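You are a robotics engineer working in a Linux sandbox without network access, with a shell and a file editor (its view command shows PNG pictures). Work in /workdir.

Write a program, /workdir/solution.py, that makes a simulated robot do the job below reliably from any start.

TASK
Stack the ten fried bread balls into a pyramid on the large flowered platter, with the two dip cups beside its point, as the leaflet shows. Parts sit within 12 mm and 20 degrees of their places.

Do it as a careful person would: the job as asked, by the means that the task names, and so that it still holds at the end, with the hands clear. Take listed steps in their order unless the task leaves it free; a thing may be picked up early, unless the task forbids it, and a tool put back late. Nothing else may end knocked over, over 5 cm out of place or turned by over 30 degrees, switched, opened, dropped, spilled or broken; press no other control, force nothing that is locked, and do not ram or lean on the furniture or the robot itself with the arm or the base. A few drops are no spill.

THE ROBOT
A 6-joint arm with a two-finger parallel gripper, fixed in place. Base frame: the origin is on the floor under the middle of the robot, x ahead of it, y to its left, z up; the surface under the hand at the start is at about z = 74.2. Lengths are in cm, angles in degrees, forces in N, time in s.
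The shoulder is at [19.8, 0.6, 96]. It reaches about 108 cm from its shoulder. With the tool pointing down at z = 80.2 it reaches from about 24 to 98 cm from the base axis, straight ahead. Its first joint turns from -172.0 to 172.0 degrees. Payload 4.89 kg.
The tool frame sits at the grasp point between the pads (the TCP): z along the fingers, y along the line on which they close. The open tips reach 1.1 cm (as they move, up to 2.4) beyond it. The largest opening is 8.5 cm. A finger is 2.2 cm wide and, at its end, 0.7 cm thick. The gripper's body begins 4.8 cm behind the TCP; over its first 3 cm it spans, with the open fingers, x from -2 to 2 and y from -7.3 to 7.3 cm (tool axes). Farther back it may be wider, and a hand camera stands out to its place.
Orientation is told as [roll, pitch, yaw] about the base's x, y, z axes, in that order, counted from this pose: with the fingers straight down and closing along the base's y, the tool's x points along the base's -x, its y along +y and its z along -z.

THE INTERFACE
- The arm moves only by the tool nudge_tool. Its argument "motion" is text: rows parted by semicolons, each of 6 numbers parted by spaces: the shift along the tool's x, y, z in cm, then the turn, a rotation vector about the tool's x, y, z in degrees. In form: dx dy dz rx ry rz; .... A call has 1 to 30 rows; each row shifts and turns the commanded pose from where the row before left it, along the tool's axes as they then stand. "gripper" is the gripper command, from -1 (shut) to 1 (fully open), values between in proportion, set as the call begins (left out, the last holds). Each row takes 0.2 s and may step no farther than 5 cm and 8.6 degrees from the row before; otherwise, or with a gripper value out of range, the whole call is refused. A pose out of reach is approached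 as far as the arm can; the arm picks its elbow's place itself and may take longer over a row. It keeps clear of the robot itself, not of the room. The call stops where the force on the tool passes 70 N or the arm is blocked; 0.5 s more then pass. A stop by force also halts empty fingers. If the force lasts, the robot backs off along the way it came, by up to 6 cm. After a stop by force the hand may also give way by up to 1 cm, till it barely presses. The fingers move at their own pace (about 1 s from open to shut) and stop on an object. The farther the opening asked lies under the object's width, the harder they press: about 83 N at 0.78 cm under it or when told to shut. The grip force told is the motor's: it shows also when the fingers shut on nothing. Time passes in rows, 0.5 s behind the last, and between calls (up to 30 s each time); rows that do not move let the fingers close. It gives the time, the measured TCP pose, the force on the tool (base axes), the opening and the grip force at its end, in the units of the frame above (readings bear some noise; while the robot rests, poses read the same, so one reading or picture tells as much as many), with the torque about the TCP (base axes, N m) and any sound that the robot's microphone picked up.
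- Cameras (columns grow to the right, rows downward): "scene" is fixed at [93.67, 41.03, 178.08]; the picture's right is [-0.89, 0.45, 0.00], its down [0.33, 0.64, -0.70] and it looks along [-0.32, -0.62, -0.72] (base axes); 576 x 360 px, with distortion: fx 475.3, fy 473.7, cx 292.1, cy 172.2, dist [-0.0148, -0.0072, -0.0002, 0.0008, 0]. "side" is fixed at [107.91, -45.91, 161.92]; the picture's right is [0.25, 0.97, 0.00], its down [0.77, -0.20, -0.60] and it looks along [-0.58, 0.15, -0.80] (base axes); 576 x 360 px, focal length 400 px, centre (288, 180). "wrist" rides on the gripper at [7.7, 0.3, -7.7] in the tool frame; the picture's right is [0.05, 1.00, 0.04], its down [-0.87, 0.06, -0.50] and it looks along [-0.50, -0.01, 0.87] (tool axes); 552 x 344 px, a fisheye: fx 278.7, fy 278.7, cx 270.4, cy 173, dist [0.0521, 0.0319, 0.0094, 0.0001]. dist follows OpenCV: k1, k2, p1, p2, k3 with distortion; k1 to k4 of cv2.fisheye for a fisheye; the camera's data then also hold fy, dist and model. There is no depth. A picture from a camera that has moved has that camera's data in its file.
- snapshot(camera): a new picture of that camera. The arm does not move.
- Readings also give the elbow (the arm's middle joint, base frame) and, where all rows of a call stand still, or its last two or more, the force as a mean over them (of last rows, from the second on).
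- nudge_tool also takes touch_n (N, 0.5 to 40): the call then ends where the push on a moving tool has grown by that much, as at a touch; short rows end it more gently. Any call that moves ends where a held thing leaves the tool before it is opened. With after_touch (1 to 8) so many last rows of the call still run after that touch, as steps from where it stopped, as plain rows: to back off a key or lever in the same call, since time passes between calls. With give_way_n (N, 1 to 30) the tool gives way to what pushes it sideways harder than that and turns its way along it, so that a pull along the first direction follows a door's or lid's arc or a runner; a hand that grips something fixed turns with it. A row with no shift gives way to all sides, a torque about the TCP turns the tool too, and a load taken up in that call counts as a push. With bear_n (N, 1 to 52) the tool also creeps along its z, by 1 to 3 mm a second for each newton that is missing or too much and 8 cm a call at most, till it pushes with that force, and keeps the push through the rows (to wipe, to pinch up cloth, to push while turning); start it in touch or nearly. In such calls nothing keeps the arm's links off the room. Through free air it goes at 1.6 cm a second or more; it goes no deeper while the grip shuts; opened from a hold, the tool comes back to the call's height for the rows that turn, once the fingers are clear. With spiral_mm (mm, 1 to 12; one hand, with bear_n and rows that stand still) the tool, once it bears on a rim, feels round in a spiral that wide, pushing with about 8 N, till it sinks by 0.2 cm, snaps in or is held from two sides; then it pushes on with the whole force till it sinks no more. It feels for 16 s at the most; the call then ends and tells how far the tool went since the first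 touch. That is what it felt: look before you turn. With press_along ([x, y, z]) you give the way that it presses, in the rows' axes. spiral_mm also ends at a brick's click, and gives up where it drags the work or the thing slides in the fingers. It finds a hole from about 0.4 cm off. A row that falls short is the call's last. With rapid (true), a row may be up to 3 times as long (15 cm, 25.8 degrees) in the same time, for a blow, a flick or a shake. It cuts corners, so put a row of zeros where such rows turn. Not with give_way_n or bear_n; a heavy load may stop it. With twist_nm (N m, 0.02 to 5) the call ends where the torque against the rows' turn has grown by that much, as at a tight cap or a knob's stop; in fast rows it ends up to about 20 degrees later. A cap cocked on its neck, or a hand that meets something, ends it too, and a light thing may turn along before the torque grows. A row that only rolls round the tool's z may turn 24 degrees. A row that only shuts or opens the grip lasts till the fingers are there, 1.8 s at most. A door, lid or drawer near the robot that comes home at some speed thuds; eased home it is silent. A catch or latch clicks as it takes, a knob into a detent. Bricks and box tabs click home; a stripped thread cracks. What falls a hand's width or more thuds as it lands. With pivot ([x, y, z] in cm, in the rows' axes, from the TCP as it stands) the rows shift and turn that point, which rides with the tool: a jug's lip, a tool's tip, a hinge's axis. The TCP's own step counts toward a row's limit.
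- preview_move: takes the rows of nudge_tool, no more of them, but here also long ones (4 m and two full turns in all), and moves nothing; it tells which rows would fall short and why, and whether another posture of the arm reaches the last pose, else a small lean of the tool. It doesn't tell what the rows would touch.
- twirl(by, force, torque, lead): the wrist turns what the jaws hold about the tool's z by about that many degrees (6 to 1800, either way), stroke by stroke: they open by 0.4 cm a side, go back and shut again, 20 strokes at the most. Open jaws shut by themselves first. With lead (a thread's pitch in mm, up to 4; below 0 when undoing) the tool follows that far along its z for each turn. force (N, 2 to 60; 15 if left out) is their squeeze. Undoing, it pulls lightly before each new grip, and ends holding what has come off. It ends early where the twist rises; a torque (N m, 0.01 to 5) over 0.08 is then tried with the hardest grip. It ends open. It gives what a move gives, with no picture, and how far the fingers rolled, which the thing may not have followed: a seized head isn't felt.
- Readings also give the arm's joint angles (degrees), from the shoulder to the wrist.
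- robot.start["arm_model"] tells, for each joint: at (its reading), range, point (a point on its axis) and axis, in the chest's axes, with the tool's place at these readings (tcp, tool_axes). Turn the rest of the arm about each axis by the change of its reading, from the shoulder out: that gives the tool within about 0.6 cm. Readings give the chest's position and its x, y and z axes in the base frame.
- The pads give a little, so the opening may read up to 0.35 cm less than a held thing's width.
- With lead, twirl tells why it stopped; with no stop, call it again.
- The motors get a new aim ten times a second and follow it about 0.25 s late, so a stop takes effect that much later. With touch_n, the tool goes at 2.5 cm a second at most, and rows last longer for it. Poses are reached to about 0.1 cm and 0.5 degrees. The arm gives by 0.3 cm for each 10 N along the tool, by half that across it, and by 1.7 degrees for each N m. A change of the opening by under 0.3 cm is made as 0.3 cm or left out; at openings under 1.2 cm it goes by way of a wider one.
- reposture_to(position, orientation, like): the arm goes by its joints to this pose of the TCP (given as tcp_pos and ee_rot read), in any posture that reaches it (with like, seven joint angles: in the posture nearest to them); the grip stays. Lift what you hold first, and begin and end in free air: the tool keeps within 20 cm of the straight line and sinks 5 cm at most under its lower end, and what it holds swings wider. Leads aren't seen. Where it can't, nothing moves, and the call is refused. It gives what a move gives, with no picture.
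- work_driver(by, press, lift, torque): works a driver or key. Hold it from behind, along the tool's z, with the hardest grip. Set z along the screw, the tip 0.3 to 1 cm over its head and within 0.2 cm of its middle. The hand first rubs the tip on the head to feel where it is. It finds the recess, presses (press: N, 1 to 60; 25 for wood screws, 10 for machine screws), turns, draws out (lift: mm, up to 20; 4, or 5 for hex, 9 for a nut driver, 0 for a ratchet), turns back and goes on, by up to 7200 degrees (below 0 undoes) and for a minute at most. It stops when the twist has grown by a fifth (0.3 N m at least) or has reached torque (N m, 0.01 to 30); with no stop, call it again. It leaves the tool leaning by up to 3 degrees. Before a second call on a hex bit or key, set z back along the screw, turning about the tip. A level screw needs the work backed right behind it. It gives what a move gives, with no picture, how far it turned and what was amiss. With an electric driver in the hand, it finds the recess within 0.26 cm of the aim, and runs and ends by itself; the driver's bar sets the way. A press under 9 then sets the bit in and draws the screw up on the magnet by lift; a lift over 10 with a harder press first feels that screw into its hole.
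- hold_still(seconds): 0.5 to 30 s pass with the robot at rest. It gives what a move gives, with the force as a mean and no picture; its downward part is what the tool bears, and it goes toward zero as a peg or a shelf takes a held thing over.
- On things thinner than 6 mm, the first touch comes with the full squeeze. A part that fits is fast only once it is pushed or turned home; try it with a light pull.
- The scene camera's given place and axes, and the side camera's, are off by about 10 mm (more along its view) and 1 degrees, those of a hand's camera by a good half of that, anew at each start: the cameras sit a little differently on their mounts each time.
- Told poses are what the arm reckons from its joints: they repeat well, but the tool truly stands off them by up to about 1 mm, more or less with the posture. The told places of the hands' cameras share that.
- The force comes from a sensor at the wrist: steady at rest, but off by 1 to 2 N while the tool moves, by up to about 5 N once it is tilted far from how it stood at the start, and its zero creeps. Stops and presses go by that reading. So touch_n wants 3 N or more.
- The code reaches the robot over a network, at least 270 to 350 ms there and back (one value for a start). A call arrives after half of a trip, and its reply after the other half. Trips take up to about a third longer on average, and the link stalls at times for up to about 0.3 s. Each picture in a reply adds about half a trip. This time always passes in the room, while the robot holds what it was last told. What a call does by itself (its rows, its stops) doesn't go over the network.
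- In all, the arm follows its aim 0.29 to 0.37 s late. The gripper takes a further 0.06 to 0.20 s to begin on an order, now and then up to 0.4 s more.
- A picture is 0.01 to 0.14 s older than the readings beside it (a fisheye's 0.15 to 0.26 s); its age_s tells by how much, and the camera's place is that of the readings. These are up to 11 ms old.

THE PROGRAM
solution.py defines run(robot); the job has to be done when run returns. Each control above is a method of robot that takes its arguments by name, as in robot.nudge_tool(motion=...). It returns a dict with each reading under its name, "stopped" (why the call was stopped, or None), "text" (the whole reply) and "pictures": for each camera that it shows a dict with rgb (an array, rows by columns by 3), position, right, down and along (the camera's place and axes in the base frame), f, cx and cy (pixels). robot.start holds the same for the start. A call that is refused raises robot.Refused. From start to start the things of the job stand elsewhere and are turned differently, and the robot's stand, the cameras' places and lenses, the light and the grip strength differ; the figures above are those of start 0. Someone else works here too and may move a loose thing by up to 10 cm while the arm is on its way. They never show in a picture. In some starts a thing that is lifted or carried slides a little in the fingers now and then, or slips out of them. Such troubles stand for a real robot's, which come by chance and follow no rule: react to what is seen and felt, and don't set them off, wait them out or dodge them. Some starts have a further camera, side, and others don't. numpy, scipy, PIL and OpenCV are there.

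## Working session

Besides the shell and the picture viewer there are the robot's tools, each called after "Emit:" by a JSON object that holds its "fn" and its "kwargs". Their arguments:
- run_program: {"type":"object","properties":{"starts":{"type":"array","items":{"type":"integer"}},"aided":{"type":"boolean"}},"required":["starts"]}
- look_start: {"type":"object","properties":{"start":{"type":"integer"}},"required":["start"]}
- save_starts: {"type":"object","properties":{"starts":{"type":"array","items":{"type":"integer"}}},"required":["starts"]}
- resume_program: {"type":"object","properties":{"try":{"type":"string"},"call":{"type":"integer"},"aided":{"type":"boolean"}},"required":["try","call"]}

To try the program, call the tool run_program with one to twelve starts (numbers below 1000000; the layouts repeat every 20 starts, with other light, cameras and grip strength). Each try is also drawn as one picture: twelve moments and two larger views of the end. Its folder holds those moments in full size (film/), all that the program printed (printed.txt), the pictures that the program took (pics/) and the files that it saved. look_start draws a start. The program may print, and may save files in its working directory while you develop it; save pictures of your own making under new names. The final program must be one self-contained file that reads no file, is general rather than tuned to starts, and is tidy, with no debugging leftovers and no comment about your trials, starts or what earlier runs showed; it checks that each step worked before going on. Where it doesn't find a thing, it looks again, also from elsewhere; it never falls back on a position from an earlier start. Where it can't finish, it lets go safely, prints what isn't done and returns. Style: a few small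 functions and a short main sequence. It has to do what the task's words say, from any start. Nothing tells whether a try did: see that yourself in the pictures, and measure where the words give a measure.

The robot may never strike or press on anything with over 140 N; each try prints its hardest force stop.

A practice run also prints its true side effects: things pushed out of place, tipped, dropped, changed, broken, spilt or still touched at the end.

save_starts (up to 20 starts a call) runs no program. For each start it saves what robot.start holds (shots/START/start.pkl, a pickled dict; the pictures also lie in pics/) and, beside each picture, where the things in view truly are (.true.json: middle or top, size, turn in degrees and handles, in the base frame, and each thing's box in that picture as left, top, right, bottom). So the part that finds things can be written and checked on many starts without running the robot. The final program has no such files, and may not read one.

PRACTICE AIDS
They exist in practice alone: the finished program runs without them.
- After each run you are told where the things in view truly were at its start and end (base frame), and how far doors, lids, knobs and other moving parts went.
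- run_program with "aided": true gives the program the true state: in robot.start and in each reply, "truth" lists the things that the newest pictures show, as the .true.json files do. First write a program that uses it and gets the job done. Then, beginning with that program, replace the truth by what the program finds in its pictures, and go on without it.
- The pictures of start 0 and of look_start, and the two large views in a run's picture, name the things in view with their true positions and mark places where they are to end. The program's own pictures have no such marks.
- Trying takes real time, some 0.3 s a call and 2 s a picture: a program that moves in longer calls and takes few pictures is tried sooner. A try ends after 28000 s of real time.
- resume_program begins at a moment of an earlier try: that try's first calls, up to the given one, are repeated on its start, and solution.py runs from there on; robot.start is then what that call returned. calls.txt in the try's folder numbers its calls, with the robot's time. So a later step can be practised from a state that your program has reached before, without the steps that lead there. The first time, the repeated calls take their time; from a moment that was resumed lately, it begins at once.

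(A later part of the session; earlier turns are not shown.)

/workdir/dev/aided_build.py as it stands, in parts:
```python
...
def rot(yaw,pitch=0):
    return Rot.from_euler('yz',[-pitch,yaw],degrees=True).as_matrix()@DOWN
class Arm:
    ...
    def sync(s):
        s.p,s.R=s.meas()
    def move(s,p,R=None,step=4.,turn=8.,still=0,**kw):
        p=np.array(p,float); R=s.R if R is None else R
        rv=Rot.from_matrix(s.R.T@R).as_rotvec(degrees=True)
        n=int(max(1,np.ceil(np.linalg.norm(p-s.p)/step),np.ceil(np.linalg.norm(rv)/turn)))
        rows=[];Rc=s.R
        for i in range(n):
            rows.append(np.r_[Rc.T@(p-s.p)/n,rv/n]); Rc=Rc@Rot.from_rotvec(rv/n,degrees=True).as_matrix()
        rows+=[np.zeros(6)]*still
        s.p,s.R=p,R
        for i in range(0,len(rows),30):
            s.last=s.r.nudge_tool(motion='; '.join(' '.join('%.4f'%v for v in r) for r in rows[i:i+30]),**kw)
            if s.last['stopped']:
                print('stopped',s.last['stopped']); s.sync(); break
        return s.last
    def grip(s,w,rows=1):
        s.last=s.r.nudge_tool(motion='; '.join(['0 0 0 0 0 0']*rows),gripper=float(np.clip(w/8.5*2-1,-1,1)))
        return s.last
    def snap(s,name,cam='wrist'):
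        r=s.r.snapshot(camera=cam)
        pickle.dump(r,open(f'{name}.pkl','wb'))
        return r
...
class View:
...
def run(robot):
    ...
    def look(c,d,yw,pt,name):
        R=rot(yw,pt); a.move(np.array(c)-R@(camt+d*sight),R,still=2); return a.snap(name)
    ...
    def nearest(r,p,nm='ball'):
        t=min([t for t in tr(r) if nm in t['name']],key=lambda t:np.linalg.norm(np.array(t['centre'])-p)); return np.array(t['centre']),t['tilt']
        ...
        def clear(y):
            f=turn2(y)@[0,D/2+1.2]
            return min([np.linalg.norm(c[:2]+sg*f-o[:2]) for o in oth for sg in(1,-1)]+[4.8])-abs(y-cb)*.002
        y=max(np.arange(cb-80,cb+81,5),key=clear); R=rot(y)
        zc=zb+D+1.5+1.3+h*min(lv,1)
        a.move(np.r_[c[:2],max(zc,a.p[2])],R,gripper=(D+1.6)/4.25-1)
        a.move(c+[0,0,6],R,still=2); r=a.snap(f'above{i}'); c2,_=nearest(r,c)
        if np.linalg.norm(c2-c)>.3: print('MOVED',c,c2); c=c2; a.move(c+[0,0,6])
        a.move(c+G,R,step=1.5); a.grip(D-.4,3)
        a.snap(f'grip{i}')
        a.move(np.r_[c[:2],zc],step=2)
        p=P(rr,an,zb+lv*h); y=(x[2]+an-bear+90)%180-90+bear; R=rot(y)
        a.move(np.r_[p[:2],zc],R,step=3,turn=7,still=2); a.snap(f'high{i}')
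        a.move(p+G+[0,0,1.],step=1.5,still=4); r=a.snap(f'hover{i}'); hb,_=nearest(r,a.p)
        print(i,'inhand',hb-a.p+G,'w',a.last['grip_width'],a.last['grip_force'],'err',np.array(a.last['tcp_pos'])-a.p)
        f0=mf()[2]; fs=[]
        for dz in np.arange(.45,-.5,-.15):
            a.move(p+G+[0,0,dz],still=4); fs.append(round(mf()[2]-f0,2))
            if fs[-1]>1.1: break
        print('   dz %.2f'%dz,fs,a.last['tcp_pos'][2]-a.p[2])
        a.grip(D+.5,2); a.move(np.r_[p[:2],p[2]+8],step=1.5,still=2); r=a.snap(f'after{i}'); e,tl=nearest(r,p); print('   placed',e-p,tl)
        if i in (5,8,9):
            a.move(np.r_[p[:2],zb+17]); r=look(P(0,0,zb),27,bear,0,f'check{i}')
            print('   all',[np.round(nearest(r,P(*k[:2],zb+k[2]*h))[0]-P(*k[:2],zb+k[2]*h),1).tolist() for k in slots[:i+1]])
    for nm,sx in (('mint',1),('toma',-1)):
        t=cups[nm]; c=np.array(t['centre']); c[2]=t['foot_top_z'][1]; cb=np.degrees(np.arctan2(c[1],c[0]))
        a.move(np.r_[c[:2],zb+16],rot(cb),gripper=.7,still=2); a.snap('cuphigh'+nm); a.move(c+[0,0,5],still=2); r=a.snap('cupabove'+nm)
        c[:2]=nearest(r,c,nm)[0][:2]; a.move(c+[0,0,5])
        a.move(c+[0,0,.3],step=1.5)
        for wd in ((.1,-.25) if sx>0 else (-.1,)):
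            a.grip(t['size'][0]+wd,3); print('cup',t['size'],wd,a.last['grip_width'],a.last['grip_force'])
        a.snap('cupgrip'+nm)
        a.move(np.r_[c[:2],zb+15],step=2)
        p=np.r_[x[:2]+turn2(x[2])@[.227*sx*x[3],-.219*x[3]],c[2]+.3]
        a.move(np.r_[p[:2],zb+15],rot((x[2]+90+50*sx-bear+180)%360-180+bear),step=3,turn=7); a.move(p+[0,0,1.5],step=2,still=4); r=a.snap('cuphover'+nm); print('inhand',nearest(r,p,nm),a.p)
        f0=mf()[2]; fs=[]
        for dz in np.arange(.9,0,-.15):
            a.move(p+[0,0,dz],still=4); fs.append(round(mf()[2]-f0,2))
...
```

Emit:
{"fn": "run_program", "kwargs": {"starts": [18], "aided": true}}

```text
start 18: the program ran to its end; ended at 453 s after 255 calls; force stops 0; side effects: fried ball broken; fried ball broken; picture: runs/006_start18/film.png
truly, at the start (base frame, cm): fried bread ball middle [21.1, -65.9, 75.7], turned 170.0 degrees; fried bread ball middle [80.9, -25.0, 75.7], turned 156.0 degrees; fried bread ball middle [33.6, -65.9, 75.7], turned 130.0 degrees; fried bread ball middle [86.9, -25.5, 75.7], turned 36.0 degrees; fried bread ball middle [31.3, -58.8, 75.7], turned -165.0 degrees; fried bread ball middle [90.5, -16.5, 75.7], turned 62.0 degrees; fried bread ball middle [28.0, -51.7, 75.7], turned 60.0 degrees; fried bread ball middle [83.9, -16.3, 75.7], turned 61.0 degrees; fried bread ball middle [21.5, -59.0, 75.7], turned 39.0 degrees; fried bread ball middle [77.6, -18.6, 75.7], turned -128.0 degrees; tomato sauce cup middle [51.6, -13.8, 74.7], turned 22.0 degrees; mint chutney cup middle [24.5, -33.4, 74.7], turned 114.0 degrees; large flowered platter middle [52.6, -35.2, 74.0], turned -134.0 degrees; steel draining plate middle [27.1, -60.1, 73.8], turned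 39.0 degrees
truly, at the end (base frame, cm): fried bread ball middle [52.7, -42.3, 75.8], turned 137.0 degrees; fried bread ball middle [53.5, -39.6, 79.5], turned 66.0 degrees; fried bread ball middle [59.7, -34.8, 75.8], turned -151.0 degrees; fried bread ball middle [52.2, -35.0, 79.4], turned 10.0 degrees; fried bread ball middle [51.5, -37.6, 75.8], turned -86.0 degrees; fried bread ball middle [54.4, -36.9, 83.0], turned 29.0 degrees; fried bread ball middle [56.2, -38.7, 75.8], turned 77.0 degrees; fried bread ball middle [56.8, -35.8, 79.2], turned 89.0 degrees; fried bread ball middle [54.7, -33.9, 75.8], turned 6.0 degrees; fried bread ball middle [50.2, -32.9, 75.8], turned -161.0 degrees; tomato sauce cup middle [51.5, -12.6, 74.7], turned 20.0 degrees; mint chutney cup middle [43.8, -35.4, 75.2], turned 174.0 degrees; large flowered platter middle [52.6, -35.2, 74.0], turned -134.0 degrees; platter leaflet middle [75.2, -59.2, 85.8], turned -146.0 degrees; steel draining plate middle [83.3, -21.5, 73.8], turned 6.0 degrees; steel draining plate middle [27.1, -60.1, 73.8], turned 39.0 degrees
   placed [-0.05  0.03  0.1 ] 0
1 inhand [-0.05  0.11 -0.1 ] w 4.12 0.2 err [-0.08  0.18 -0.19]
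   dz -0.15 [-0.31, -0.5, 0.64, 0.89, 1.54] -0.14999999999999147
   placed [-0.05  0.11  0.1 ] 0
2 inhand [ 0.01  0.09 -0.2 ] w 4.15 2.1 err [-0.06  0.1  -0.22]
   dz 0.15 [0.95, 0.51, 3.48] -0.09000000000000341
   placed [ 0.01 -0.01  0.1 ] 0
3 inhand [-0.18  0.21  0.  ] w 4.2 1.9 err [-0.14  0.27 -0.14]
   dz 0.00 [0.1, -0.24, 0.59, 2.92] -0.010000000000005116
   placed [-0.18  0.21  0.1 ] 0
4 inhand [-0.11  0.25 -0.1 ] w 4.12 2.1 err [-0.17  0.33 -0.12]
   dz 0.15 [-0.25, -0.37, 3.05] -0.030000000000001137
   placed [-0.11  0.25  0.1 ] 0
5 inhand [ 0.11 -0.13  0.  ] w 4.15 2.2 err [-0.2   0.21 -0.19]
   dz 0.00 [0.03, 0.23, 0.56, 3.01] -0.10999999999999943
   placed [ 0.11 -0.13  0.1 ] 0
   all [[-0.0, 0.0, 0.1], [-0.1, 0.1, 0.1], [0.0, -0.1, 0.1], [-0.2, 0.0, 0.1], [-0.1, 0.2, 0.1], [0.1, -0.1, 0.1]]
6 inhand [-0.24 -0.23 -0.1 ] w 4.2 1.7 err [-0.13  0.25 -0.23]
   dz 0.45 [1.56] -0.16005535670508664
   placed [-0.04 -0.13  0.3 ] 7
7 inhand [ 0.1   0.39 -0.  ] w 4.08 0.3 err [-0.23  0.34 -0.36]
   dz 0.00 [0.24, 0.64, 0.42, 2.01] -0.3600553567050895
   placed [-0.1   0.19  0.1 ] 14
8 inhand [ 0.06 -0.04 -0.1 ] w 4.15 2.3 err [-0.23  0.27 -0.4 ]
   dz 0.15 [0.65, 1.06, 2.91] -0.33005535670510255
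   placed [ 0.06 -0.14  0.2 ] 6
   all [[0.1, -0.1, 0.1], [-0.2, 0.2, 0.1], [0.0, -0.1, 0.1], [-0.2, -0.2, 0.1], [0.3, 0.3, 0.1], [-0.1, -0.0, 0.1], [-0.0, -0.1, 0.3], [-0.1, 0.2, 0.1], [0.1, -0.1, 0.2]]
9 inhand [ 0.1  -0.16 -0.2 ] w 4.15 2.6 err [-0.24  0.27 -0.45]
   dz 0.30 [0.71, 1.38] -0.39011071341018067
   placed [ 0.2  -0.16  0.3 ] 5
   all [[0.1, -0.1, 0.1], [-0.2, 0.2, 0.1], [-0.1, -0.1, 0.1], [-0.2, -0.3, 0.1], [0.3, 0.4, 0.1], [-0.1, 0.1, 0.1], [-0.0, -0.2, 0.3], [-0.0, 0.2, -0.0], [-0.0, -0.1, 0.2], [0.2, -0.2, 0.3]]
cup [4.5, 4.5, 3.1] 0.1 4.65 0.6
cup [4.5, 4.5, 3.1] -0.25 4.4 9.4
inhand (array([ 43.8, -35.4,  76.4]), 0) [ 43.93 -35.51  78.  ]
   dz 0.15 [0.79, 0.9, 0.6, 0.65, 0.55, 3.35]
   placed (array([ 43.8, -35.4,  75.2]), 0) [ 43.93 -35.51  76.5 ]
cup [4.5, 4.5, 3.1] -0.1 4.4 0.1
inhand (array([ 51.5, -12.6,  74.7]), 0) [ 52.6  -26.53  78.  ]
   dz 0.15 [0.36, 0.43, -0.18, -0.25, 0.2, 0.18]
   placed (array([ 51.5, -12.6,  74.7]), 0) [ 52.6  -26.53  76.5 ]
   all [[0.1, -0.1, 0.1], [-0.2, 0.2, 0.1], [-0.1, -0.1, 0.1], [-0.2, -0.3, 0.1], [0.3, 0.4, 0.1], [-0.1, 0.1, 0.1], [-0.0, -0.2, 0.3], [-0.0, 0.2, -0.0], [-0.0, -0.1, 0.2], [0.2, -0.2, 0.3]]
```

```bash
cd /workdir && head -8 runs/006_start18/printed.txt | cut -c1-200; python3 - <<'E'
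import pickle,cv2,numpy as np
from PIL import Image
np.set_printoptions(precision=2,suppress=True)
R=lambda n:pickle.load(open(f'runs/006_start18/{n}.pkl','rb'))
def near(r,nm):
    T=r['truth']; T=T['things'] if isinstance(T,dict) else T
    t=min([t for t in T if nm in t['name']],key=lambda t:np.linalg.norm(np.array(t['centre'])-r['tcp_pos']));return np.array(t['centre'])-r['tcp_pos'],t['size'],t['tilt']
for i in range(10):
    for n in ('above','grip','high'):
        r=R(f'{n}{i}'); 
        if n!='above' or i in(1,7): print(i,n,r['clock'],r['ee_rot'],r['grip_width'],r['grip_force'],r['wrist_force'],*near(r,'ball'))
for n in ('cuphigh','cupabove','cupgrip'):
    r=R(n+'toma'); print(n,r['clock'],r['tcp_pos'],r['grip_width'],r['grip_force'],r['wrist_force'],*near(r,'toma'))
L=lambda n:R(n)['pictures']['wrist']['rgb']
ims=[L(n) for n in ['above1','grip1','hover1','above7','grip7','hover7','cupabovetoma','cupgriptoma','end1']]
Image.fromarray(np.vstack([np.hstack(ims[i*3:i*3+3]) for i in range(3)])).save('dev/z.jpg',quality=85)
E
```

```text
platter 0.955471431634345 [  53.02  -34.84 -133.52   27.77]
true [  52.6  -35.2 -134.    27.5]
true [  52.6  -35.2 -134.    27.5]
0 inhand [-0.05  0.03  0.  ] w 4.15 1.2 err [ 0.03  0.03 -0.06]
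   dz 0.00 [0.01, -0.48, 0.54, 2.82] 0.06999999999999318
   placed [-0.05  0.03  0.1 ] 0
1 inhand [-0.05  0.11 -0.1 ] w 4.12 0.2 err [-0.08  0.18 -0.19]
   dz -0.15 [-0.31, -0.5, 0.64, 0.89, 1.54] -0.14999999999999147Traceback (most recent call last):
  File "<stdin>", line 11, in <module>
KeyError: 'clock'
```

View /workdir/dev/z.jpg

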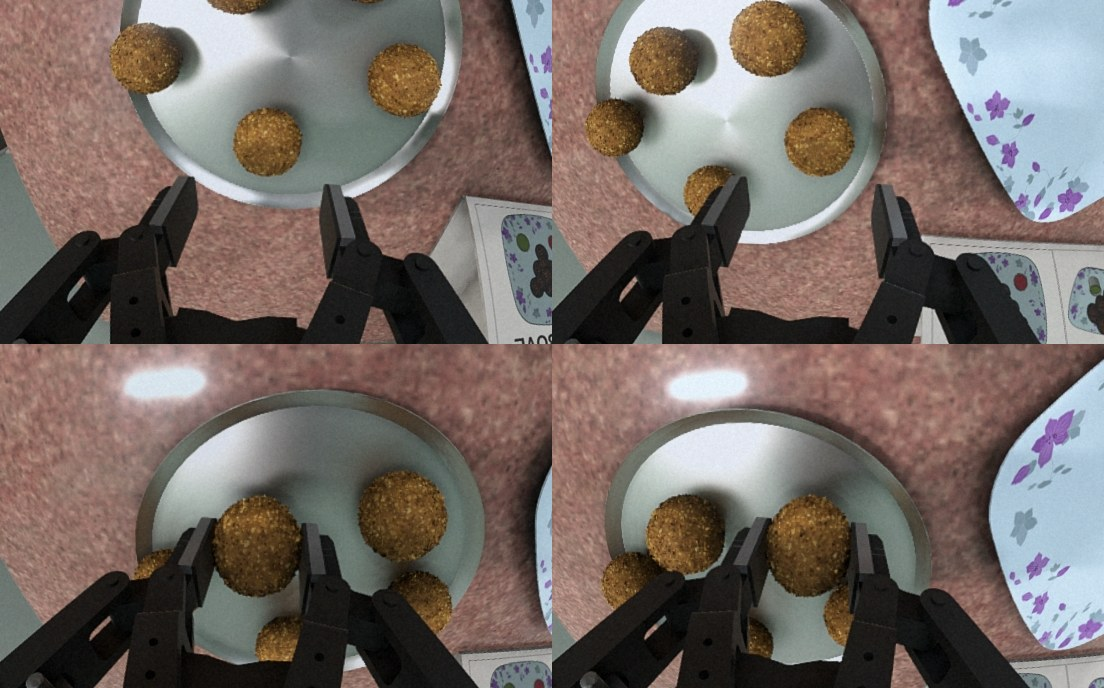

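```bash
cd /workdir && python3 - <<'E'
import pickle,cv2,numpy as np
from PIL import Image
np.set_printoptions(precision=2,suppress=True)
R=lambda n:pickle.load(open(f'runs/006_start18/{n}.pkl','rb'))
print(list(R('grip1')),R('grip1')['text'][:300])
st=pickle.load(open('shots/18/start.pkl','rb'));w=st['pictures']['wrist']
A=lambda w:np.array([w['right'],w['down'],w['along']])
tc=A(w)@(st['tcp_pos']-w['position'])
def near(r,nm):
    w=r['pictures']['wrist'];tcp=w['position']+A(w).T@tc
    T=r['truth']; T=T['things'] if isinstance(T,dict) else T
    t=min([t for t in T if nm in t['name']],key=lambda t:np.linalg.norm(np.array(t['centre'])-tcp));return tcp,np.array(t['centre'])-tcp,t['size'],t['yaw'],t['tilt']
for i in range(10):
    for n in ('above','grip','high'):
        r=R(f'{n}{i}'); 
        if n=='grip' or i in(1,7): print(i,n,*near(r,'ball'))
for n in ('cuphigh','cupabove','cupgrip'):
    r=R(n+'toma'); print(n,*near(r,'toma'))
L=lambda n:R(n)['pictures']['wrist']['rgb']
ims=[L(n) for n in ['above1','grip1','hover1','above7','grip7','hover7','cupabovetoma','cupgriptoma','end1']]
Image.fromarray(np.vstack([np.hstack(ims[i*3:i*3+3]) for i in range(3)])).save('dev/z.jpg',quality=85)
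E
```

```text
['stopped', 'text', 'taken', 'truth', 'pictures'] taken
0 grip [ 28.05 -51.7   77.03] [-0.05  0.   -1.33] [4.5, 4.5, 4.4] 59.0 0
1 above [ 21.49 -58.97  81.64] [ 0.01 -0.03 -5.94] [4.5, 4.5, 4.4] 39.0 0
1 grip [ 21.5  -58.98  76.94] [ 0.   -0.02 -1.24] [4.5, 4.5, 4.4] 39.0 0
1 high [ 54.76 -33.94  82.78] [ 0.04 -0.06 -1.18] [4.5, 4.5, 4.4] 5.0 0
2 grip [ 31.25 -58.75  77.01] [-0.05 -0.15 -1.31] [4.5, 4.5, 4.4] -165.0 0
3 grip [ 21.12 -65.91  76.94] [-0.02  0.01 -1.24] [4.5, 4.5, 4.4] 169.0 0
4 grip [ 33.61 -65.78  77.02] [-0.01 -0.12 -1.32] [4.5, 4.5, 4.4] 130.0 0
5 grip [ 77.24 -18.1   76.85] [ 0.46 -0.2  -1.15] [4.5, 4.5, 4.4] -129.0 0
6 grip [ 80.6  -24.59  76.9 ] [ 0.4  -0.21 -1.2 ] [4.5, 4.5, 4.4] 157.0 0
7 above [ 83.56 -15.79  81.49] [ 0.34 -0.51 -5.79] [4.5, 4.5, 4.4] 61.0 0
7 grip [ 83.58 -15.82  76.68] [ 0.42 -0.18 -0.98] [4.5, 4.5, 4.4] 60.0 0
7 high [ 56.54 -35.63  86.14] [ 0.36  0.03 -0.94] [4.5, 4.5, 4.4] 87.0 0
8 grip [ 86.6  -25.01  76.75] [ 0.4  -0.19 -1.05] [4.5, 4.5, 4.4] 36.0 0
9 grip [ 90.16 -15.99  76.77] [ 0.44 -0.11 -1.07] [4.5, 4.5, 4.4] 61.0 0
cuphigh [ 51.19 -13.51  91.29] [  0.41  -0.29 -16.59] [4.5, 4.5, 3.1] 22.0 0
cupabove [ 51.21 -13.52  80.81] [ 0.39 -0.28 -6.11] [4.5, 4.5, 3.1] 22.0 0
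cupgrip [ 51.21 -13.57  76.09] [ 0.39 -0.13 -1.39] [4.5, 4.5, 3.1] 21.0 0
```

View /workdir/dev/z.jpg

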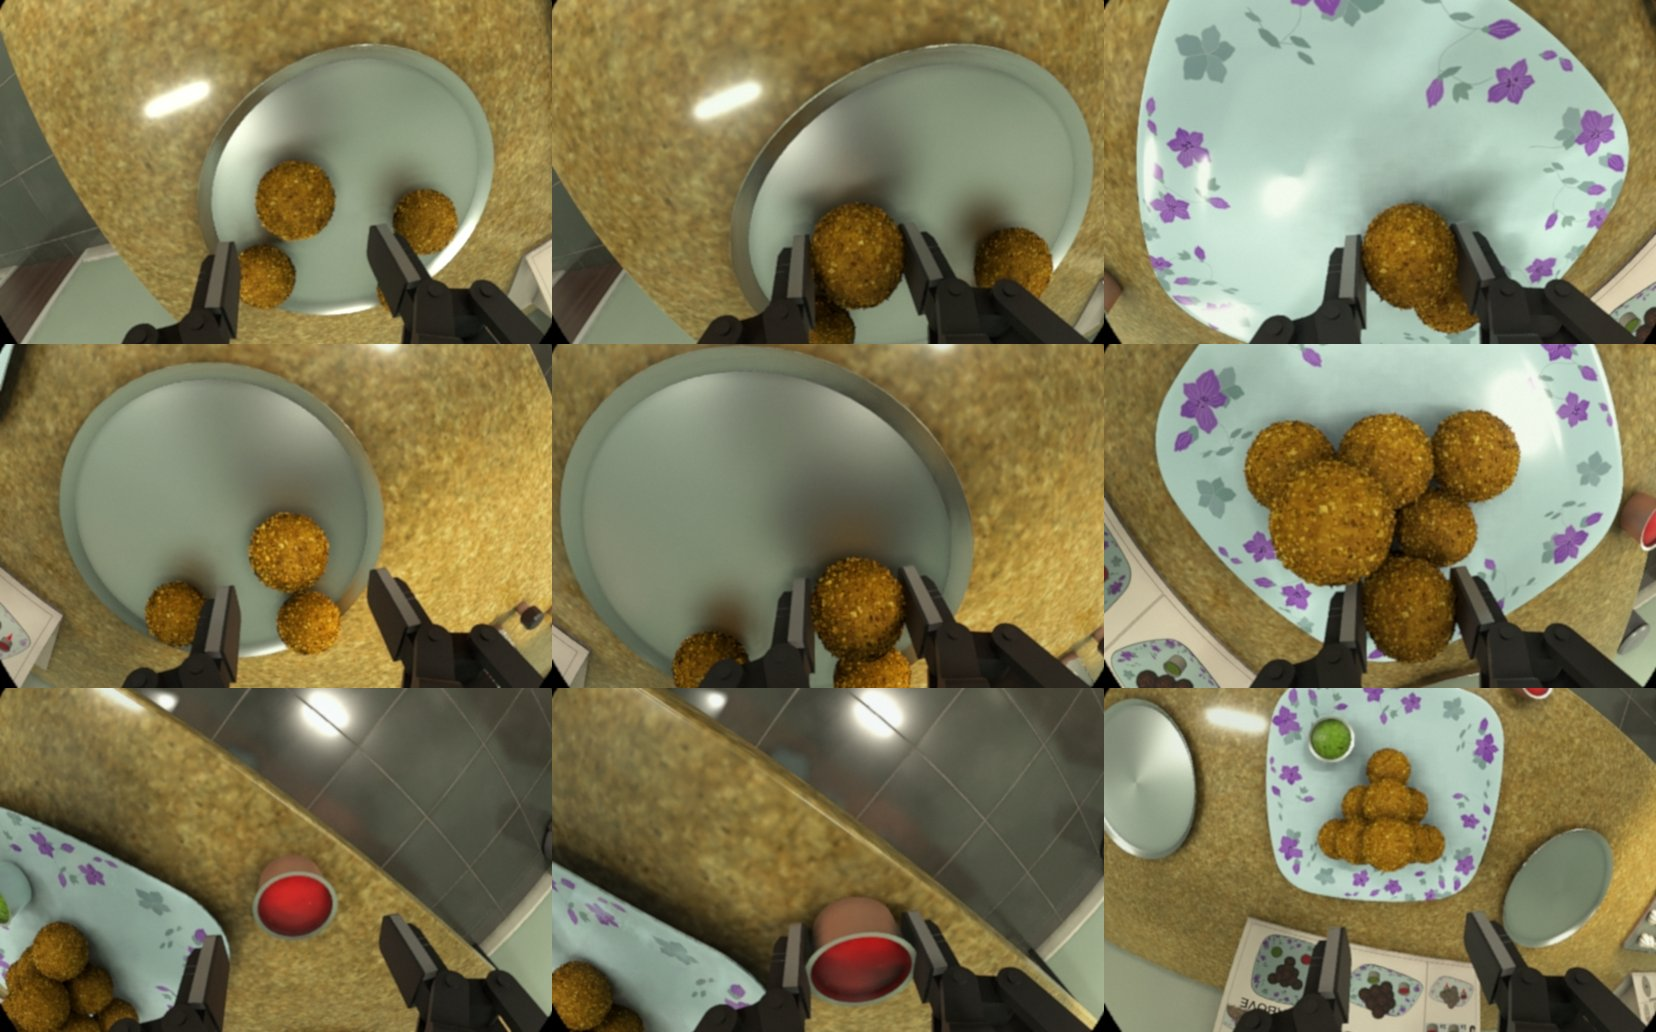

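```bash
cd /workdir
cat dev/base.py > solution.py; cat >> solution.py <<'E'
def run(robot):
    a=Arm(robot)
    T=robot.start['truth']
    T=T['things'] if isinstance(T,dict) else T
    balls=[np.array(t['centre']) for t in T if 'ball' in t['name']]
    D=[t['size'][0] for t in T if 'ball' in t['name']][0]
    balls.sort(key=lambda p:p[1])
    plans=[(-.4,),(.3,-.4),(.3,-.05,-.4),(.6,.25,-.08,-.4)]
    for i,c in enumerate(balls[:8]):
        cb=np.degrees(np.arctan2(c[1],c[0])); oth=[b for b in balls if b is not c]
        def clear(y):
            f=turn2(y)@[0,D/2+1.2]
            return min([np.linalg.norm(c[:2]+sg*f-o[:2]) for o in oth for sg in(1,-1)]+[4.8])-abs(y-cb)*.002
        R=rot(max(np.arange(cb-80,cb+81,5),key=clear))
        a.move(c+[0,0,8],R,still=2,gripper=(D+1.6)/4.25-1); a.sync()
        a.move(c+[0,0,1.3],R,step=2,still=2)
        for rep in range(4):
            o=[]
            for d in plans[i%4]:
                l=a.grip(D+d,1); o.append((l['grip_width'],l['grip_force']))
            l=robot.hold_still(seconds=1); o.append((l['grip_width'],l['grip_force'],l['mean force'][2]))
            print(i,plans[i%4],o)
            a.grip(D+1.6)
        a.move(c+[0,0,8],R)
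def turn2(a):
    c,s=np.cos(np.radians(a)),np.sin(np.radians(a)); return np.array([[c,-s],[s,c]])
E
```

```text
(no output)
```

Emit:
{"fn": "run_program", "kwargs": {"starts": [18], "aided": true}}

```text
start 18: the program ran to its end; ended at 291 s after 168 calls; force stops 0; side effects: fried ball broken; picture: runs/007_start18/film.png
truly, at the start (base frame, cm): fried bread ball middle [21.1, -65.9, 75.7], turned 170.0 degrees; fried bread ball middle [80.9, -25.0, 75.7], turned 156.0 degrees; fried bread ball middle [33.6, -65.9, 75.7], turned 130.0 degrees; fried bread ball middle [86.9, -25.5, 75.7], turned 36.0 degrees; fried bread ball middle [31.3, -58.8, 75.7], turned -165.0 degrees; fried bread ball middle [90.5, -16.5, 75.7], turned 62.0 degrees; fried bread ball middle [28.0, -51.7, 75.7], turned 60.0 degrees; fried bread ball middle [83.9, -16.3, 75.7], turned 61.0 degrees; fried bread ball middle [21.5, -59.0, 75.7], turned 39.0 degrees; fried bread ball middle [77.6, -18.6, 75.7], turned -128.0 degrees; tomato sauce cup middle [51.6, -13.8, 74.7], turned 22.0 degrees; mint chutney cup middle [24.5, -33.4, 74.7], turned 114.0 degrees; large flowered platter middle [52.6, -35.2, 74.0], turned -134.0 degrees; steel draining plate middle [27.1, -60.1, 73.8], turned 39.0 degrees
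truly, at the end (base frame, cm): fried bread ball middle [21.1, -65.9, 75.7], turned 169.0 degrees; fried bread ball middle [80.9, -25.1, 75.7], turned 159.0 degrees; fried bread ball middle [33.5, -66.0, 75.7], turned 129.0 degrees; fried bread ball middle [86.9, -25.7, 75.7], turned 38.0 degrees; fried bread ball middle [31.3, -58.9, 75.7], turned -165.0 degrees; fried bread ball middle [90.5, -16.5, 75.7], turned 62.0 degrees; fried bread ball middle [28.0, -51.7, 75.7], turned 59.0 degrees; fried bread ball middle [83.9, -16.3, 75.7], turned 61.0 degrees; fried bread ball middle [21.4, -59.0, 75.7], turned 40.0 degrees; fried bread ball middle [77.6, -18.7, 75.7], turned -128.0 degrees; tomato sauce cup middle [51.6, -13.8, 74.7], turned 22.0 degrees; mint chutney cup middle [24.5, -33.4, 74.7], turned 114.0 degrees; steel draining plate middle [83.3, -21.4, 73.8], turned 6.0 degrees; large flowered platter middle [52.6, -35.2, 74.0], turned -134.0 degrees; platter leaflet middle [75.2, -59.2, 85.8], turned -146.0 degrees; lifting knob middle [104.5, 9.7, 74.8], turned 36.0 degrees
0 (-0.4,) [(4.15, 2.1), (4.15, 1.9, 1.09)]
0 (-0.4,) [(4.15, 0.1), (4.15, 0.5, -0.15)]
0 (-0.4,) [(3.95, 1.3), (3.95, 1.7, 1.15)]
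0 (-0.4,) [(4.15, 1.3), (4.15, 0.5, 0.7)]
1 (0.3, -0.4) [(4.85, 0.0), (4.15, 2.2), (4.15, 2.7, 0.56)]
1 (0.3, -0.4) [(4.85, 0.1), (4.33, 9.1), (4.15, 1.6, -0.27)]
1 (0.3, -0.4) [(4.8, 0.1), (4.15, 2.0), (4.15, 2.0, 1.06)]
1 (0.3, -0.4) [(4.85, 0.0), (4.15, 0.3), (4.15, 0.4, -0.68)]
2 (0.3, -0.05, -0.4) [(4.88, 0.1), (4.47, 0.8), (4.12, 2.5), (4.12, 3.3, 0.77)]
2 (0.3, -0.05, -0.4) [(4.8, 0.1), (4.45, 0.3), (4.2, 1.9), (4.2, 1.6, 0.55)]
2 (0.3, -0.05, -0.4) [(4.85, 0.0), (4.47, 0.7), (4.12, 2.1), (4.12, 3.0, 1.88)]
2 (0.3, -0.05, -0.4) [(4.8, 0.2), (4.47, 0.4), (4.15, 1.5), (4.15, 2.2, 1.17)]
3 (0.6, 0.25, -0.08, -0.4) [(5.12, 0.1), (4.8, 0.1), (4.45, 1.3), (4.2, 2.6), (4.2, 2.5, 1.31)]
3 (0.6, 0.25, -0.08, -0.4) [(5.15, 0.0), (4.75, 0.1), (4.47, 0.7), (4.12, 3.7), (4.12, 3.2, 3.01)]
3 (0.6, 0.25, -0.08, -0.4) [(5.08, 0.0), (4.8, 0.2), (4.45, 1.1), (4.15, 2.8), (4.15, 2.3, 0.74)]
3 (0.6, 0.25, -0.08, -0.4) [(5.12, 0.2), (4.72, 0.7), (4.45, 0.2), (4.12, 3.3), (4.12, 2.9, 2.36)]
4 (-0.4,) [(4.15, 2.1), (4.15, 2.3, 1.74)]
4 (-0.4,) [(4.15, 1.3), (4.15, 1.6, 0.35)]
4 (-0.4,) [(4.15, 2.0), (4.15, 1.8, 1.43)]
4 (-0.4,) [(4.12, 1.8), (4.12, 1.4, -1.12)]
5 (0.3, -0.4) [(4.8, 0.0), (4.15, 3.4), (4.15, 2.5, 2.29)]
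5 (0.3, -0.4) [(4.85, 0.2), (4.15, 2.0), (4.15, 2.2, 0.85)]
5 (0.3, -0.4) [(4.85, 0.1), (4.2, 3.0), (4.15, 2.4, 0.46)]
5 (0.3, -0.4) [(4.88, 0.2), (4.12, 2.3), (4.12, 2.1, 0.59)]
6 (0.3, -0.05, -0.4) [(4.8, 0.4), (4.47, 0.1), (4.15, 2.6), (4.15, 2.4, 0.45)]
6 (0.3, -0.05, -0.4) [(4.8, 0.0), (4.53, 0.1), (4.15, 2.4), (4.15, 2.7, 1.11)]
6 (0.3, -0.05, -0.4) [(4.85, 0.2), (4.45, 1.0), (4.12, 2.6), (4.12, 2.9, 2.21)]
6 (0.3, -0.05, -0.4) [(4.75, 0.1), (4.47, 0.5), (4.12, 1.9), (4.12, 2.5, 1.03)]
7 (0.6, 0.25, -0.08, -0.4) [(5.12, 0.1), (4.8, 0.0), (4.45, 0.6), (4.15, 2.3), (4.15, 2.0, 1.2)]
7 (0.6, 0.25, -0.08, -0.4) [(5.15, 0.2), (4.75, 0.3), (4.47, 0.0), (4.12, 2.7), (4.12, 2.6, 1.63)]
7 (0.6, 0.25, -0.08, -0.4) [(5.08, 0.1), (4.75, 0.1), (4.25, 2.1), (4.2, 1.8), (4.2, 2.1, 0.33)]
7 (0.6, 0.25, -0.08, -0.4) [(5.15, 0.1), (4.75, 0.7), (4.47, 0.9), (4.12, 2.6), (4.12, 2.8, 1.7)]
```

```bash
cd /workdir
python3 - <<'E'
s=open('dev/aided_build.py').read()
s=s.replace("        p=np.array(p,float); R=s.R if R is None else R\n","        p=np.array(p,float); R=s.R if R is None else R\n        if np.linalg.norm(p-s.p)>.7: s.sync(); still=max(still,1)\n")
s=s.replace("a.move(c+G,R,step=1.5); a.grip(D-.4,3)","a.move(c+G,R,step=1.5); a.grip(D+.36); a.grip(D+.05); a.grip(D-.27,2); gf=(a.last['grip_width'],a.last['grip_force'])")
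s=s.replace("""        a.move(np.r_[c[:2],zc],step=2)
        p=P(rr,an,zb+lv*h); y=(x[2]+an-bear+90)%180-90+bear; R=rot(y)
        a.move(np.r_[p[:2],zc],R,step=3,turn=7,still=2); a.snap(f'high{i}')
""","""        a.move(np.r_[c[:2],zc],step=2); r=a.snap(f'lift{i}'); h0=nearest(r,a.p); h0=(h0[0]-a.p+G,h0[1])
        p=P(rr,an,zb+lv*h); y0=y; y=np.clip((x[2]+an-bear+13+180)%360-180,-160,160)+bear-13; R=rot(y)
        a.move(np.r_[(p[:2]+c[:2])/2,zc],rot((y+y0)/2),step=3,turn=7)
        a.move(np.r_[p[:2],zc],R,step=3,turn=7,still=2); r=a.snap(f'high{i}'); h1=nearest(r,a.p); h1=(h1[0]-a.p+G,h1[1])
""")
s=s.replace("print(i,'inhand',hb-a.p+G,'w',a.last['grip_width'],a.last['grip_force'],'err',np.array(a.last['tcp_pos'])-a.p)","print(i,'inhand',*h0,*h1,hb-a.p+G,'w',gf,a.last['grip_width'],a.last['grip_force'])")
s=s.replace("if i in (5,8,9):","if i in (2,5,6,7,8,9):")
s=s.replace("r=look(P(0,0,zb),27,bear,0,f'check{i}')","r=look(P(0,0,zb)+np.r_[turn2(bear)@[0,2.5],0],27,bear,-12,f'checka{i}'); look(P(0,0,zb)-np.r_[turn2(bear)@[0,2.5],0],27,bear,-12,f'checkb{i}')")
s=s.replace("            print('   all',[np.round(nearest(r,P(*k[:2],zb+k[2]*h))[0]-P(*k[:2],zb+k[2]*h),1).tolist() for k in slots[:i+1]])\n","")
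s=s.replace("((.1,-.25) if sx>0 else (-.1,))","((.05,-.27) if sx>0 else (.05,-.27,-.58))")
s=s.replace("def run(robot):","def run(robot):\n    import io,contextlib\n    with open('log.txt','w') as f, contextlib.redirect_stdout(f): run1(robot)\ndef run1(robot):")
open('dev/aided_build.py','w').write(s); open('solution.py','w').write(s)
E
```

```text
(no output)
```

Emit:
{"fn": "run_program", "kwargs": {"starts": [1,23,20,12,16,5], "aided": true}}

```text
start 1: the program ran to its end; ended at 570 s after 317 calls; force stops 0; side effects: none; picture: runs/008_start1/film.png
truly, at the start (base frame, cm): fried bread ball middle [40.9, -42.9, 76.1], turned -135.0 degrees; fried bread ball middle [72.0, 18.1, 76.1], turned -158.0 degrees; fried bread ball middle [48.4, -40.5, 76.1], turned 159.0 degrees; fried bread ball middle [78.2, 19.3, 76.1], turned 65.0 degrees; fried bread ball middle [46.5, -31.4, 76.1], turned 77.0 degrees; fried bread ball middle [74.0, 27.3, 76.1], turned -33.0 degrees; fried bread ball middle [41.4, -29.2, 76.1], turned -31.0 degrees; fried bread ball middle [67.5, 27.0, 76.1], turned -156.0 degrees; fried bread ball middle [37.0, -36.0, 76.1], turned -93.0 degrees; fried bread ball middle [65.7, 19.4, 76.1], turned -34.0 degrees; tomato sauce cup middle [30.0, -21.1, 75.1], turned -136.0 degrees; mint chutney cup middle [50.9, 11.3, 75.1], turned 43.0 degrees; steel draining plate middle [42.0, -36.6, 74.4], turned 52.0 degrees
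truly, at the end (base frame, cm): fried bread ball middle [61.1, -12.9, 76.2], turned -175.0 degrees; fried bread ball middle [61.8, -5.9, 79.4], turned -132.0 degrees; fried bread ball middle [63.9, -4.2, 76.2], turned -120.0 degrees; fried bread ball middle [59.7, -7.7, 82.5], turned 37.0 degrees; fried bread ball middle [57.9, -9.6, 76.2], turned -19.0 degrees; fried bread ball middle [57.2, -6.9, 79.3], turned 126.0 degrees; fried bread ball middle [62.5, -8.5, 76.2], turned -12.0 degrees; fried bread ball middle [60.5, -10.3, 79.4], turned 109.0 degrees; fried bread ball middle [59.3, -5.0, 76.2], turned 53.0 degrees; fried bread ball middle [54.7, -5.9, 76.2], turned 124.0 degrees; tomato sauce cup middle [54.5, 0.0, 75.6], turned -170.0 degrees; mint chutney cup middle [50.9, -10.6, 75.6], turned 61.0 degrees; large flowered platter middle [57.9, -7.1, 74.5], turned -109.0 degrees; platter leaflet middle [82.5, -27.2, 86.4], turned -115.0 degrees; steel draining plate middle [72.0, 22.8, 74.4], turned 45.0 degrees; steel draining plate middle [42.0, -36.6, 74.4], turned 52.0 degrees

start 23: the program ran to its end; ended at 572 s after 309 calls; force stops 0; side effects: none; picture: runs/008_start23/film.png
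truly, at the start (base frame, cm): fried bread ball middle [12.2, -57.4, 75.8], turned -59.0 degrees; fried bread ball middle [74.0, -22.2, 75.8], turned 161.0 degrees; fried bread ball middle [24.1, -59.2, 75.8], turned -10.0 degrees; fried bread ball middle [83.2, -20.4, 75.8], turned 162.0 degrees; fried bread ball middle [27.6, -51.5, 75.8], turned 134.0 degrees; fried bread ball middle [83.6, -12.8, 75.8], turned -14.0 degrees; fried bread ball middle [21.6, -45.8, 75.8], turned 159.0 degrees; fried bread ball middle [76.1, -13.5, 75.8], turned -108.0 degrees; fried bread ball middle [14.1, -47.8, 75.8], turned -166.0 degrees; fried bread ball middle [69.9, -17.2, 75.8], turned 9.0 degrees; tomato sauce cup middle [35.5, -21.9, 74.7], turned 148.0 degrees; mint chutney cup middle [58.1, -8.3, 74.7], turned 107.0 degrees; steel draining plate middle [77.4, -17.8, 73.7], turned 29.0 degrees
truly, at the end (base frame, cm): fried bread ball middle [52.8, -42.7, 75.9], turned -64.0 degrees; fried bread ball middle [52.4, -39.7, 79.8], turned 94.0 degrees; fried bread ball middle [56.8, -33.5, 75.9], turned 95.0 degrees; fried bread ball middle [52.0, -36.8, 83.6], turned 153.0 degrees; fried bread ball middle [49.7, -38.6, 75.9], turned 52.0 degrees; fried bread ball middle [49.4, -35.6, 79.8], turned 175.0 degrees; fried bread ball middle [51.9, -34.0, 75.9], turned -40.0 degrees; fried bread ball middle [54.5, -35.1, 79.8], turned -59.0 degrees; fried bread ball middle [54.7, -37.9, 75.9], turned -142.0 degrees; fried bread ball middle [46.7, -34.5, 75.9], turned -180.0 degrees; tomato sauce cup middle [47.0, -27.4, 75.3], turned 106.0 degrees; mint chutney cup middle [41.6, -39.3, 75.3], turned 141.0 degrees; large flowered platter middle [50.0, -35.9, 74.1], turned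 -114.0 degrees; platter leaflet middle [67.3, -59.8, 87.0], turned -143.0 degrees; steel draining plate middle [77.5, -17.9, 73.7], turned 29.0 degrees; steel draining plate middle [19.8, -53.8, 73.7], turned 24.0 degrees

start 20: the program ran to its end; ended at 561 s after 315 calls; force stops 0; side effects: none; picture: runs/008_start20/film.png
truly, at the start (base frame, cm): fried bread ball middle [21.6, -69.4, 76.7], turned -47.0 degrees; fried bread ball middle [79.8, -28.5, 76.7], turned -14.0 degrees; fried bread ball middle [31.1, -70.2, 76.7], turned -89.0 degrees; fried bread ball middle [84.8, -22.7, 76.7], turned -7.0 degrees; fried bread ball middle [35.8, -61.9, 76.7], turned 168.0 degrees; fried bread ball middle [79.0, -14.2, 76.7], turned -71.0 degrees; fried bread ball middle [29.8, -57.8, 76.7], turned -63.0 degrees; fried bread ball middle [70.1, -18.8, 76.7], turned 21.0 degrees; fried bread ball middle [24.2, -62.3, 76.7], turned -80.0 degrees; fried bread ball middle [71.5, -27.0, 76.7], turned 34.0 degrees; tomato sauce cup middle [58.6, -16.9, 75.6], turned 107.0 degrees; mint chutney cup middle [24.1, -44.0, 75.6], turned 115.0 degrees; large flowered platter middle [50.2, -43.3, 75.1], turned 163.0 degrees
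truly, at the end (base frame, cm): fried bread ball middle [53.1, -49.2, 76.7], turned -21.0 degrees; fried bread ball middle [50.3, -42.7, 80.2], turned 72.0 degrees; fried bread ball middle [47.1, -46.0, 80.2], turned 171.0 degrees; fried bread ball middle [49.6, -45.2, 83.8], turned -100.0 degrees; fried bread ball middle [47.8, -43.4, 76.7], turned 13.0 degrees; fried bread ball middle [51.3, -47.3, 80.3], turned -108.0 degrees; fried bread ball middle [48.8, -47.9, 76.7], turned -82.0 degrees; fried bread ball middle [44.5, -46.5, 76.7], turned -135.0 degrees; fried bread ball middle [52.1, -44.8, 76.7], turned 2.0 degrees; fried bread ball middle [51.2, -40.1, 76.7], turned 128.0 degrees; tomato sauce cup middle [57.6, -39.5, 76.1], turned -33.0 degrees; mint chutney cup middle [46.3, -36.2, 76.1], turned 119.0 degrees; large flowered platter middle [50.3, -43.3, 75.1], turned 163.0 degrees; platter leaflet middle [71.9, -64.9, 87.4], turned -154.0 degrees; steel draining plate middle [29.4, -64.9, 74.9], turned 24.0 degrees; steel draining plate middle [76.6, -22.3, 74.9], turned 54.0 degrees

start 12: the program ran to its end; ended at 556 s after 320 calls; force stops 0; side effects: none; picture: runs/008_start12/film.png
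truly, at the start (base frame, cm): fried bread ball middle [32.9, -62.4, 75.8], turned -32.0 degrees; fried bread ball middle [80.1, -17.3, 75.8], turned -91.0 degrees; fried bread ball middle [41.2, -58.3, 75.8], turned -131.0 degrees; fried bread ball middle [87.4, -14.1, 75.8], turned 118.0 degrees; fried bread ball middle [41.3, -51.9, 75.8], turned -28.0 degrees; fried bread ball middle [88.8, -6.4, 75.8], turned -150.0 degrees; fried bread ball middle [36.6, -46.9, 75.8], turned 116.0 degrees; fried bread ball middle [79.4, -7.2, 75.8], turned 114.0 degrees; fried bread ball middle [29.1, -57.3, 75.8], turned -12.0 degrees; fried bread ball middle [75.6, -12.4, 75.8], turned 105.0 degrees; tomato sauce cup middle [68.4, -4.5, 74.8], turned -47.0 degrees; mint chutney cup middle [34.2, -35.6, 74.8], turned 72.0 degrees
truly, at the end (base frame, cm): fried bread ball middle [59.2, -39.5, 75.9], turned -99.0 degrees; fried bread ball middle [65.4, -35.8, 79.5], turned -89.0 degrees; fried bread ball middle [68.1, -36.4, 75.9], turned -87.0 degrees; fried bread ball middle [61.6, -32.8, 79.6], turned -100.0 degrees; fried bread ball middle [60.0, -34.9, 75.9], turned -161.0 degrees; fried bread ball middle [62.7, -35.4, 83.1], turned 141.0 degrees; fried bread ball middle [63.7, -38.0, 75.9], turned 98.0 degrees; fried bread ball middle [60.9, -37.5, 79.5], turned -10.0 degrees; fried bread ball middle [64.3, -33.4, 75.9], turned 103.0 degrees; fried bread ball middle [60.8, -30.2, 75.9], turned -62.0 degrees; tomato sauce cup middle [65.6, -25.5, 75.3], turned -160.0 degrees; mint chutney cup middle [54.0, -29.8, 75.3], turned 103.0 degrees; large flowered platter middle [61.9, -33.2, 74.2], turned -160.0 degrees; platter leaflet middle [76.3, -61.2, 87.2], turned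 -129.0 degrees; steel draining plate middle [83.5, -11.5, 74.0], turned 27.0 degrees; steel draining plate middle [37.4, -55.1, 74.0], turned 55.0 degrees

start 16: the program ran to its end; ended at 583 s after 323 calls; force stops 0; side effects: none; picture: runs/008_start16/film.png
truly, at the start (base frame, cm): fried bread ball middle [28.1, -70.0, 76.8], turned 145.0 degrees; fried bread ball middle [73.7, -25.4, 76.8], turned 82.0 degrees; fried bread ball middle [34.0, -63.3, 76.8], turned -148.0 degrees; fried bread ball middle [80.1, -23.2, 76.8], turned -148.0 degrees; fried bread ball middle [30.9, -58.3, 76.8], turned 51.0 degrees; fried bread ball middle [80.0, -13.6, 76.8], turned -79.0 degrees; fried bread ball middle [23.8, -55.8, 76.8], turned -20.0 degrees; fried bread ball middle [72.9, -15.9, 76.8], turned -46.0 degrees; fried bread ball middle [22.0, -62.7, 76.8], turned -70.0 degrees; fried bread ball middle [69.5, -21.3, 76.8], turned -160.0 degrees; tomato sauce cup middle [53.1, -18.9, 75.8], turned 37.0 degrees; mint chutney cup middle [24.1, -39.5, 75.8], turned -89.0 degrees; steel draining plate middle [75.2, -19.5, 75.0], turned 36.0 degrees
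truly, at the end (base frame, cm): fried bread ball middle [54.0, -42.8, 80.3], turned 89.0 degrees; fried bread ball middle [58.4, -40.5, 80.3], turned 97.0 degrees; fried bread ball middle [52.4, -45.1, 76.9], turned 151.0 degrees; fried bread ball middle [55.5, -40.5, 83.5], turned 166.0 degrees; fried bread ball middle [57.0, -38.2, 76.9], turned 172.0 degrees; fried bread ball middle [54.2, -37.9, 80.3], turned 43.0 degrees; fried bread ball middle [56.8, -42.8, 76.9], turned -16.0 degrees; fried bread ball middle [53.0, -35.4, 76.9], turned 80.0 degrees; fried bread ball middle [52.8, -40.3, 76.9], turned 177.0 degrees; fried bread ball middle [61.1, -40.8, 76.9], turned -87.0 degrees; tomato sauce cup middle [57.2, -30.8, 76.3], turned -57.0 degrees; mint chutney cup middle [24.1, -39.5, 75.8], turned -89.0 degrees; large flowered platter middle [54.5, -38.6, 75.2], turned -153.0 degrees; platter leaflet middle [76.0, -58.2, 87.4], turned -147.0 degrees; steel draining plate middle [75.2, -19.5, 75.0], turned 36.0 degrees; steel draining plate middle [28.2, -62.1, 75.0], turned 71.0 degrees

start 5: the program ran to its end; ended at 573 s after 315 calls; force stops 0; side effects: chutney cup was dropped, not set down; picture: runs/008_start5/film.png
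truly, at the start (base frame, cm): fried bread ball middle [38.0, -60.4, 76.4], turned 58.0 degrees; fried bread ball middle [83.3, -20.1, 76.4], turned -126.0 degrees; fried bread ball middle [44.7, -58.3, 76.4], turned 11.0 degrees; fried bread ball middle [89.4, -14.2, 76.4], turned 105.0 degrees; fried bread ball middle [47.0, -49.9, 76.4], turned 75.0 degrees; fried bread ball middle [84.8, -6.6, 76.4], turned -73.0 degrees; fried bread ball middle [38.7, -46.1, 76.4], turned -30.0 degrees; fried bread ball middle [77.6, -8.4, 76.4], turned -45.0 degrees; fried bread ball middle [34.6, -52.0, 76.4], turned -31.0 degrees; fried bread ball middle [78.0, -15.6, 76.4], turned 49.0 degrees; tomato sauce cup middle [31.7, -37.9, 75.3], turned 16.0 degrees; mint chutney cup middle [67.3, 2.4, 75.3], turned -19.0 degrees
truly, at the end (base frame, cm): fried bread ball middle [57.9, -33.6, 76.5], turned -22.0 degrees; fried bread ball middle [58.1, -26.1, 80.2], turned 8.0 degrees; fried bread ball middle [65.5, -27.4, 76.5], turned 72.0 degrees; fried bread ball middle [59.8, -28.4, 83.8], turned 64.0 degrees; fried bread ball middle [57.2, -28.7, 76.5], turned -49.0 degrees; fried bread ball middle [62.6, -27.9, 80.1], turned -57.0 degrees; fried bread ball middle [61.6, -30.5, 76.5], turned -11.0 degrees; fried bread ball middle [56.4, -24.0, 76.5], turned 115.0 degrees; fried bread ball middle [60.9, -25.7, 76.5], turned 95.0 degrees; fried bread ball middle [58.9, -31.1, 80.1], turned -49.0 degrees; tomato sauce cup middle [59.6, -18.0, 75.9], turned -35.0 degrees; mint chutney cup middle [65.2, 3.7, 75.3], turned -18.0 degrees; large flowered platter middle [58.5, -26.6, 74.7], turned -141.0 degrees; platter leaflet middle [75.2, -52.1, 86.3], turned -135.0 degrees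; steel draining plate middle [82.9, -12.9, 74.4], turned 42.0 degrees; steel draining plate middle [40.7, -53.4, 74.4], turned 50.0 degrees
```

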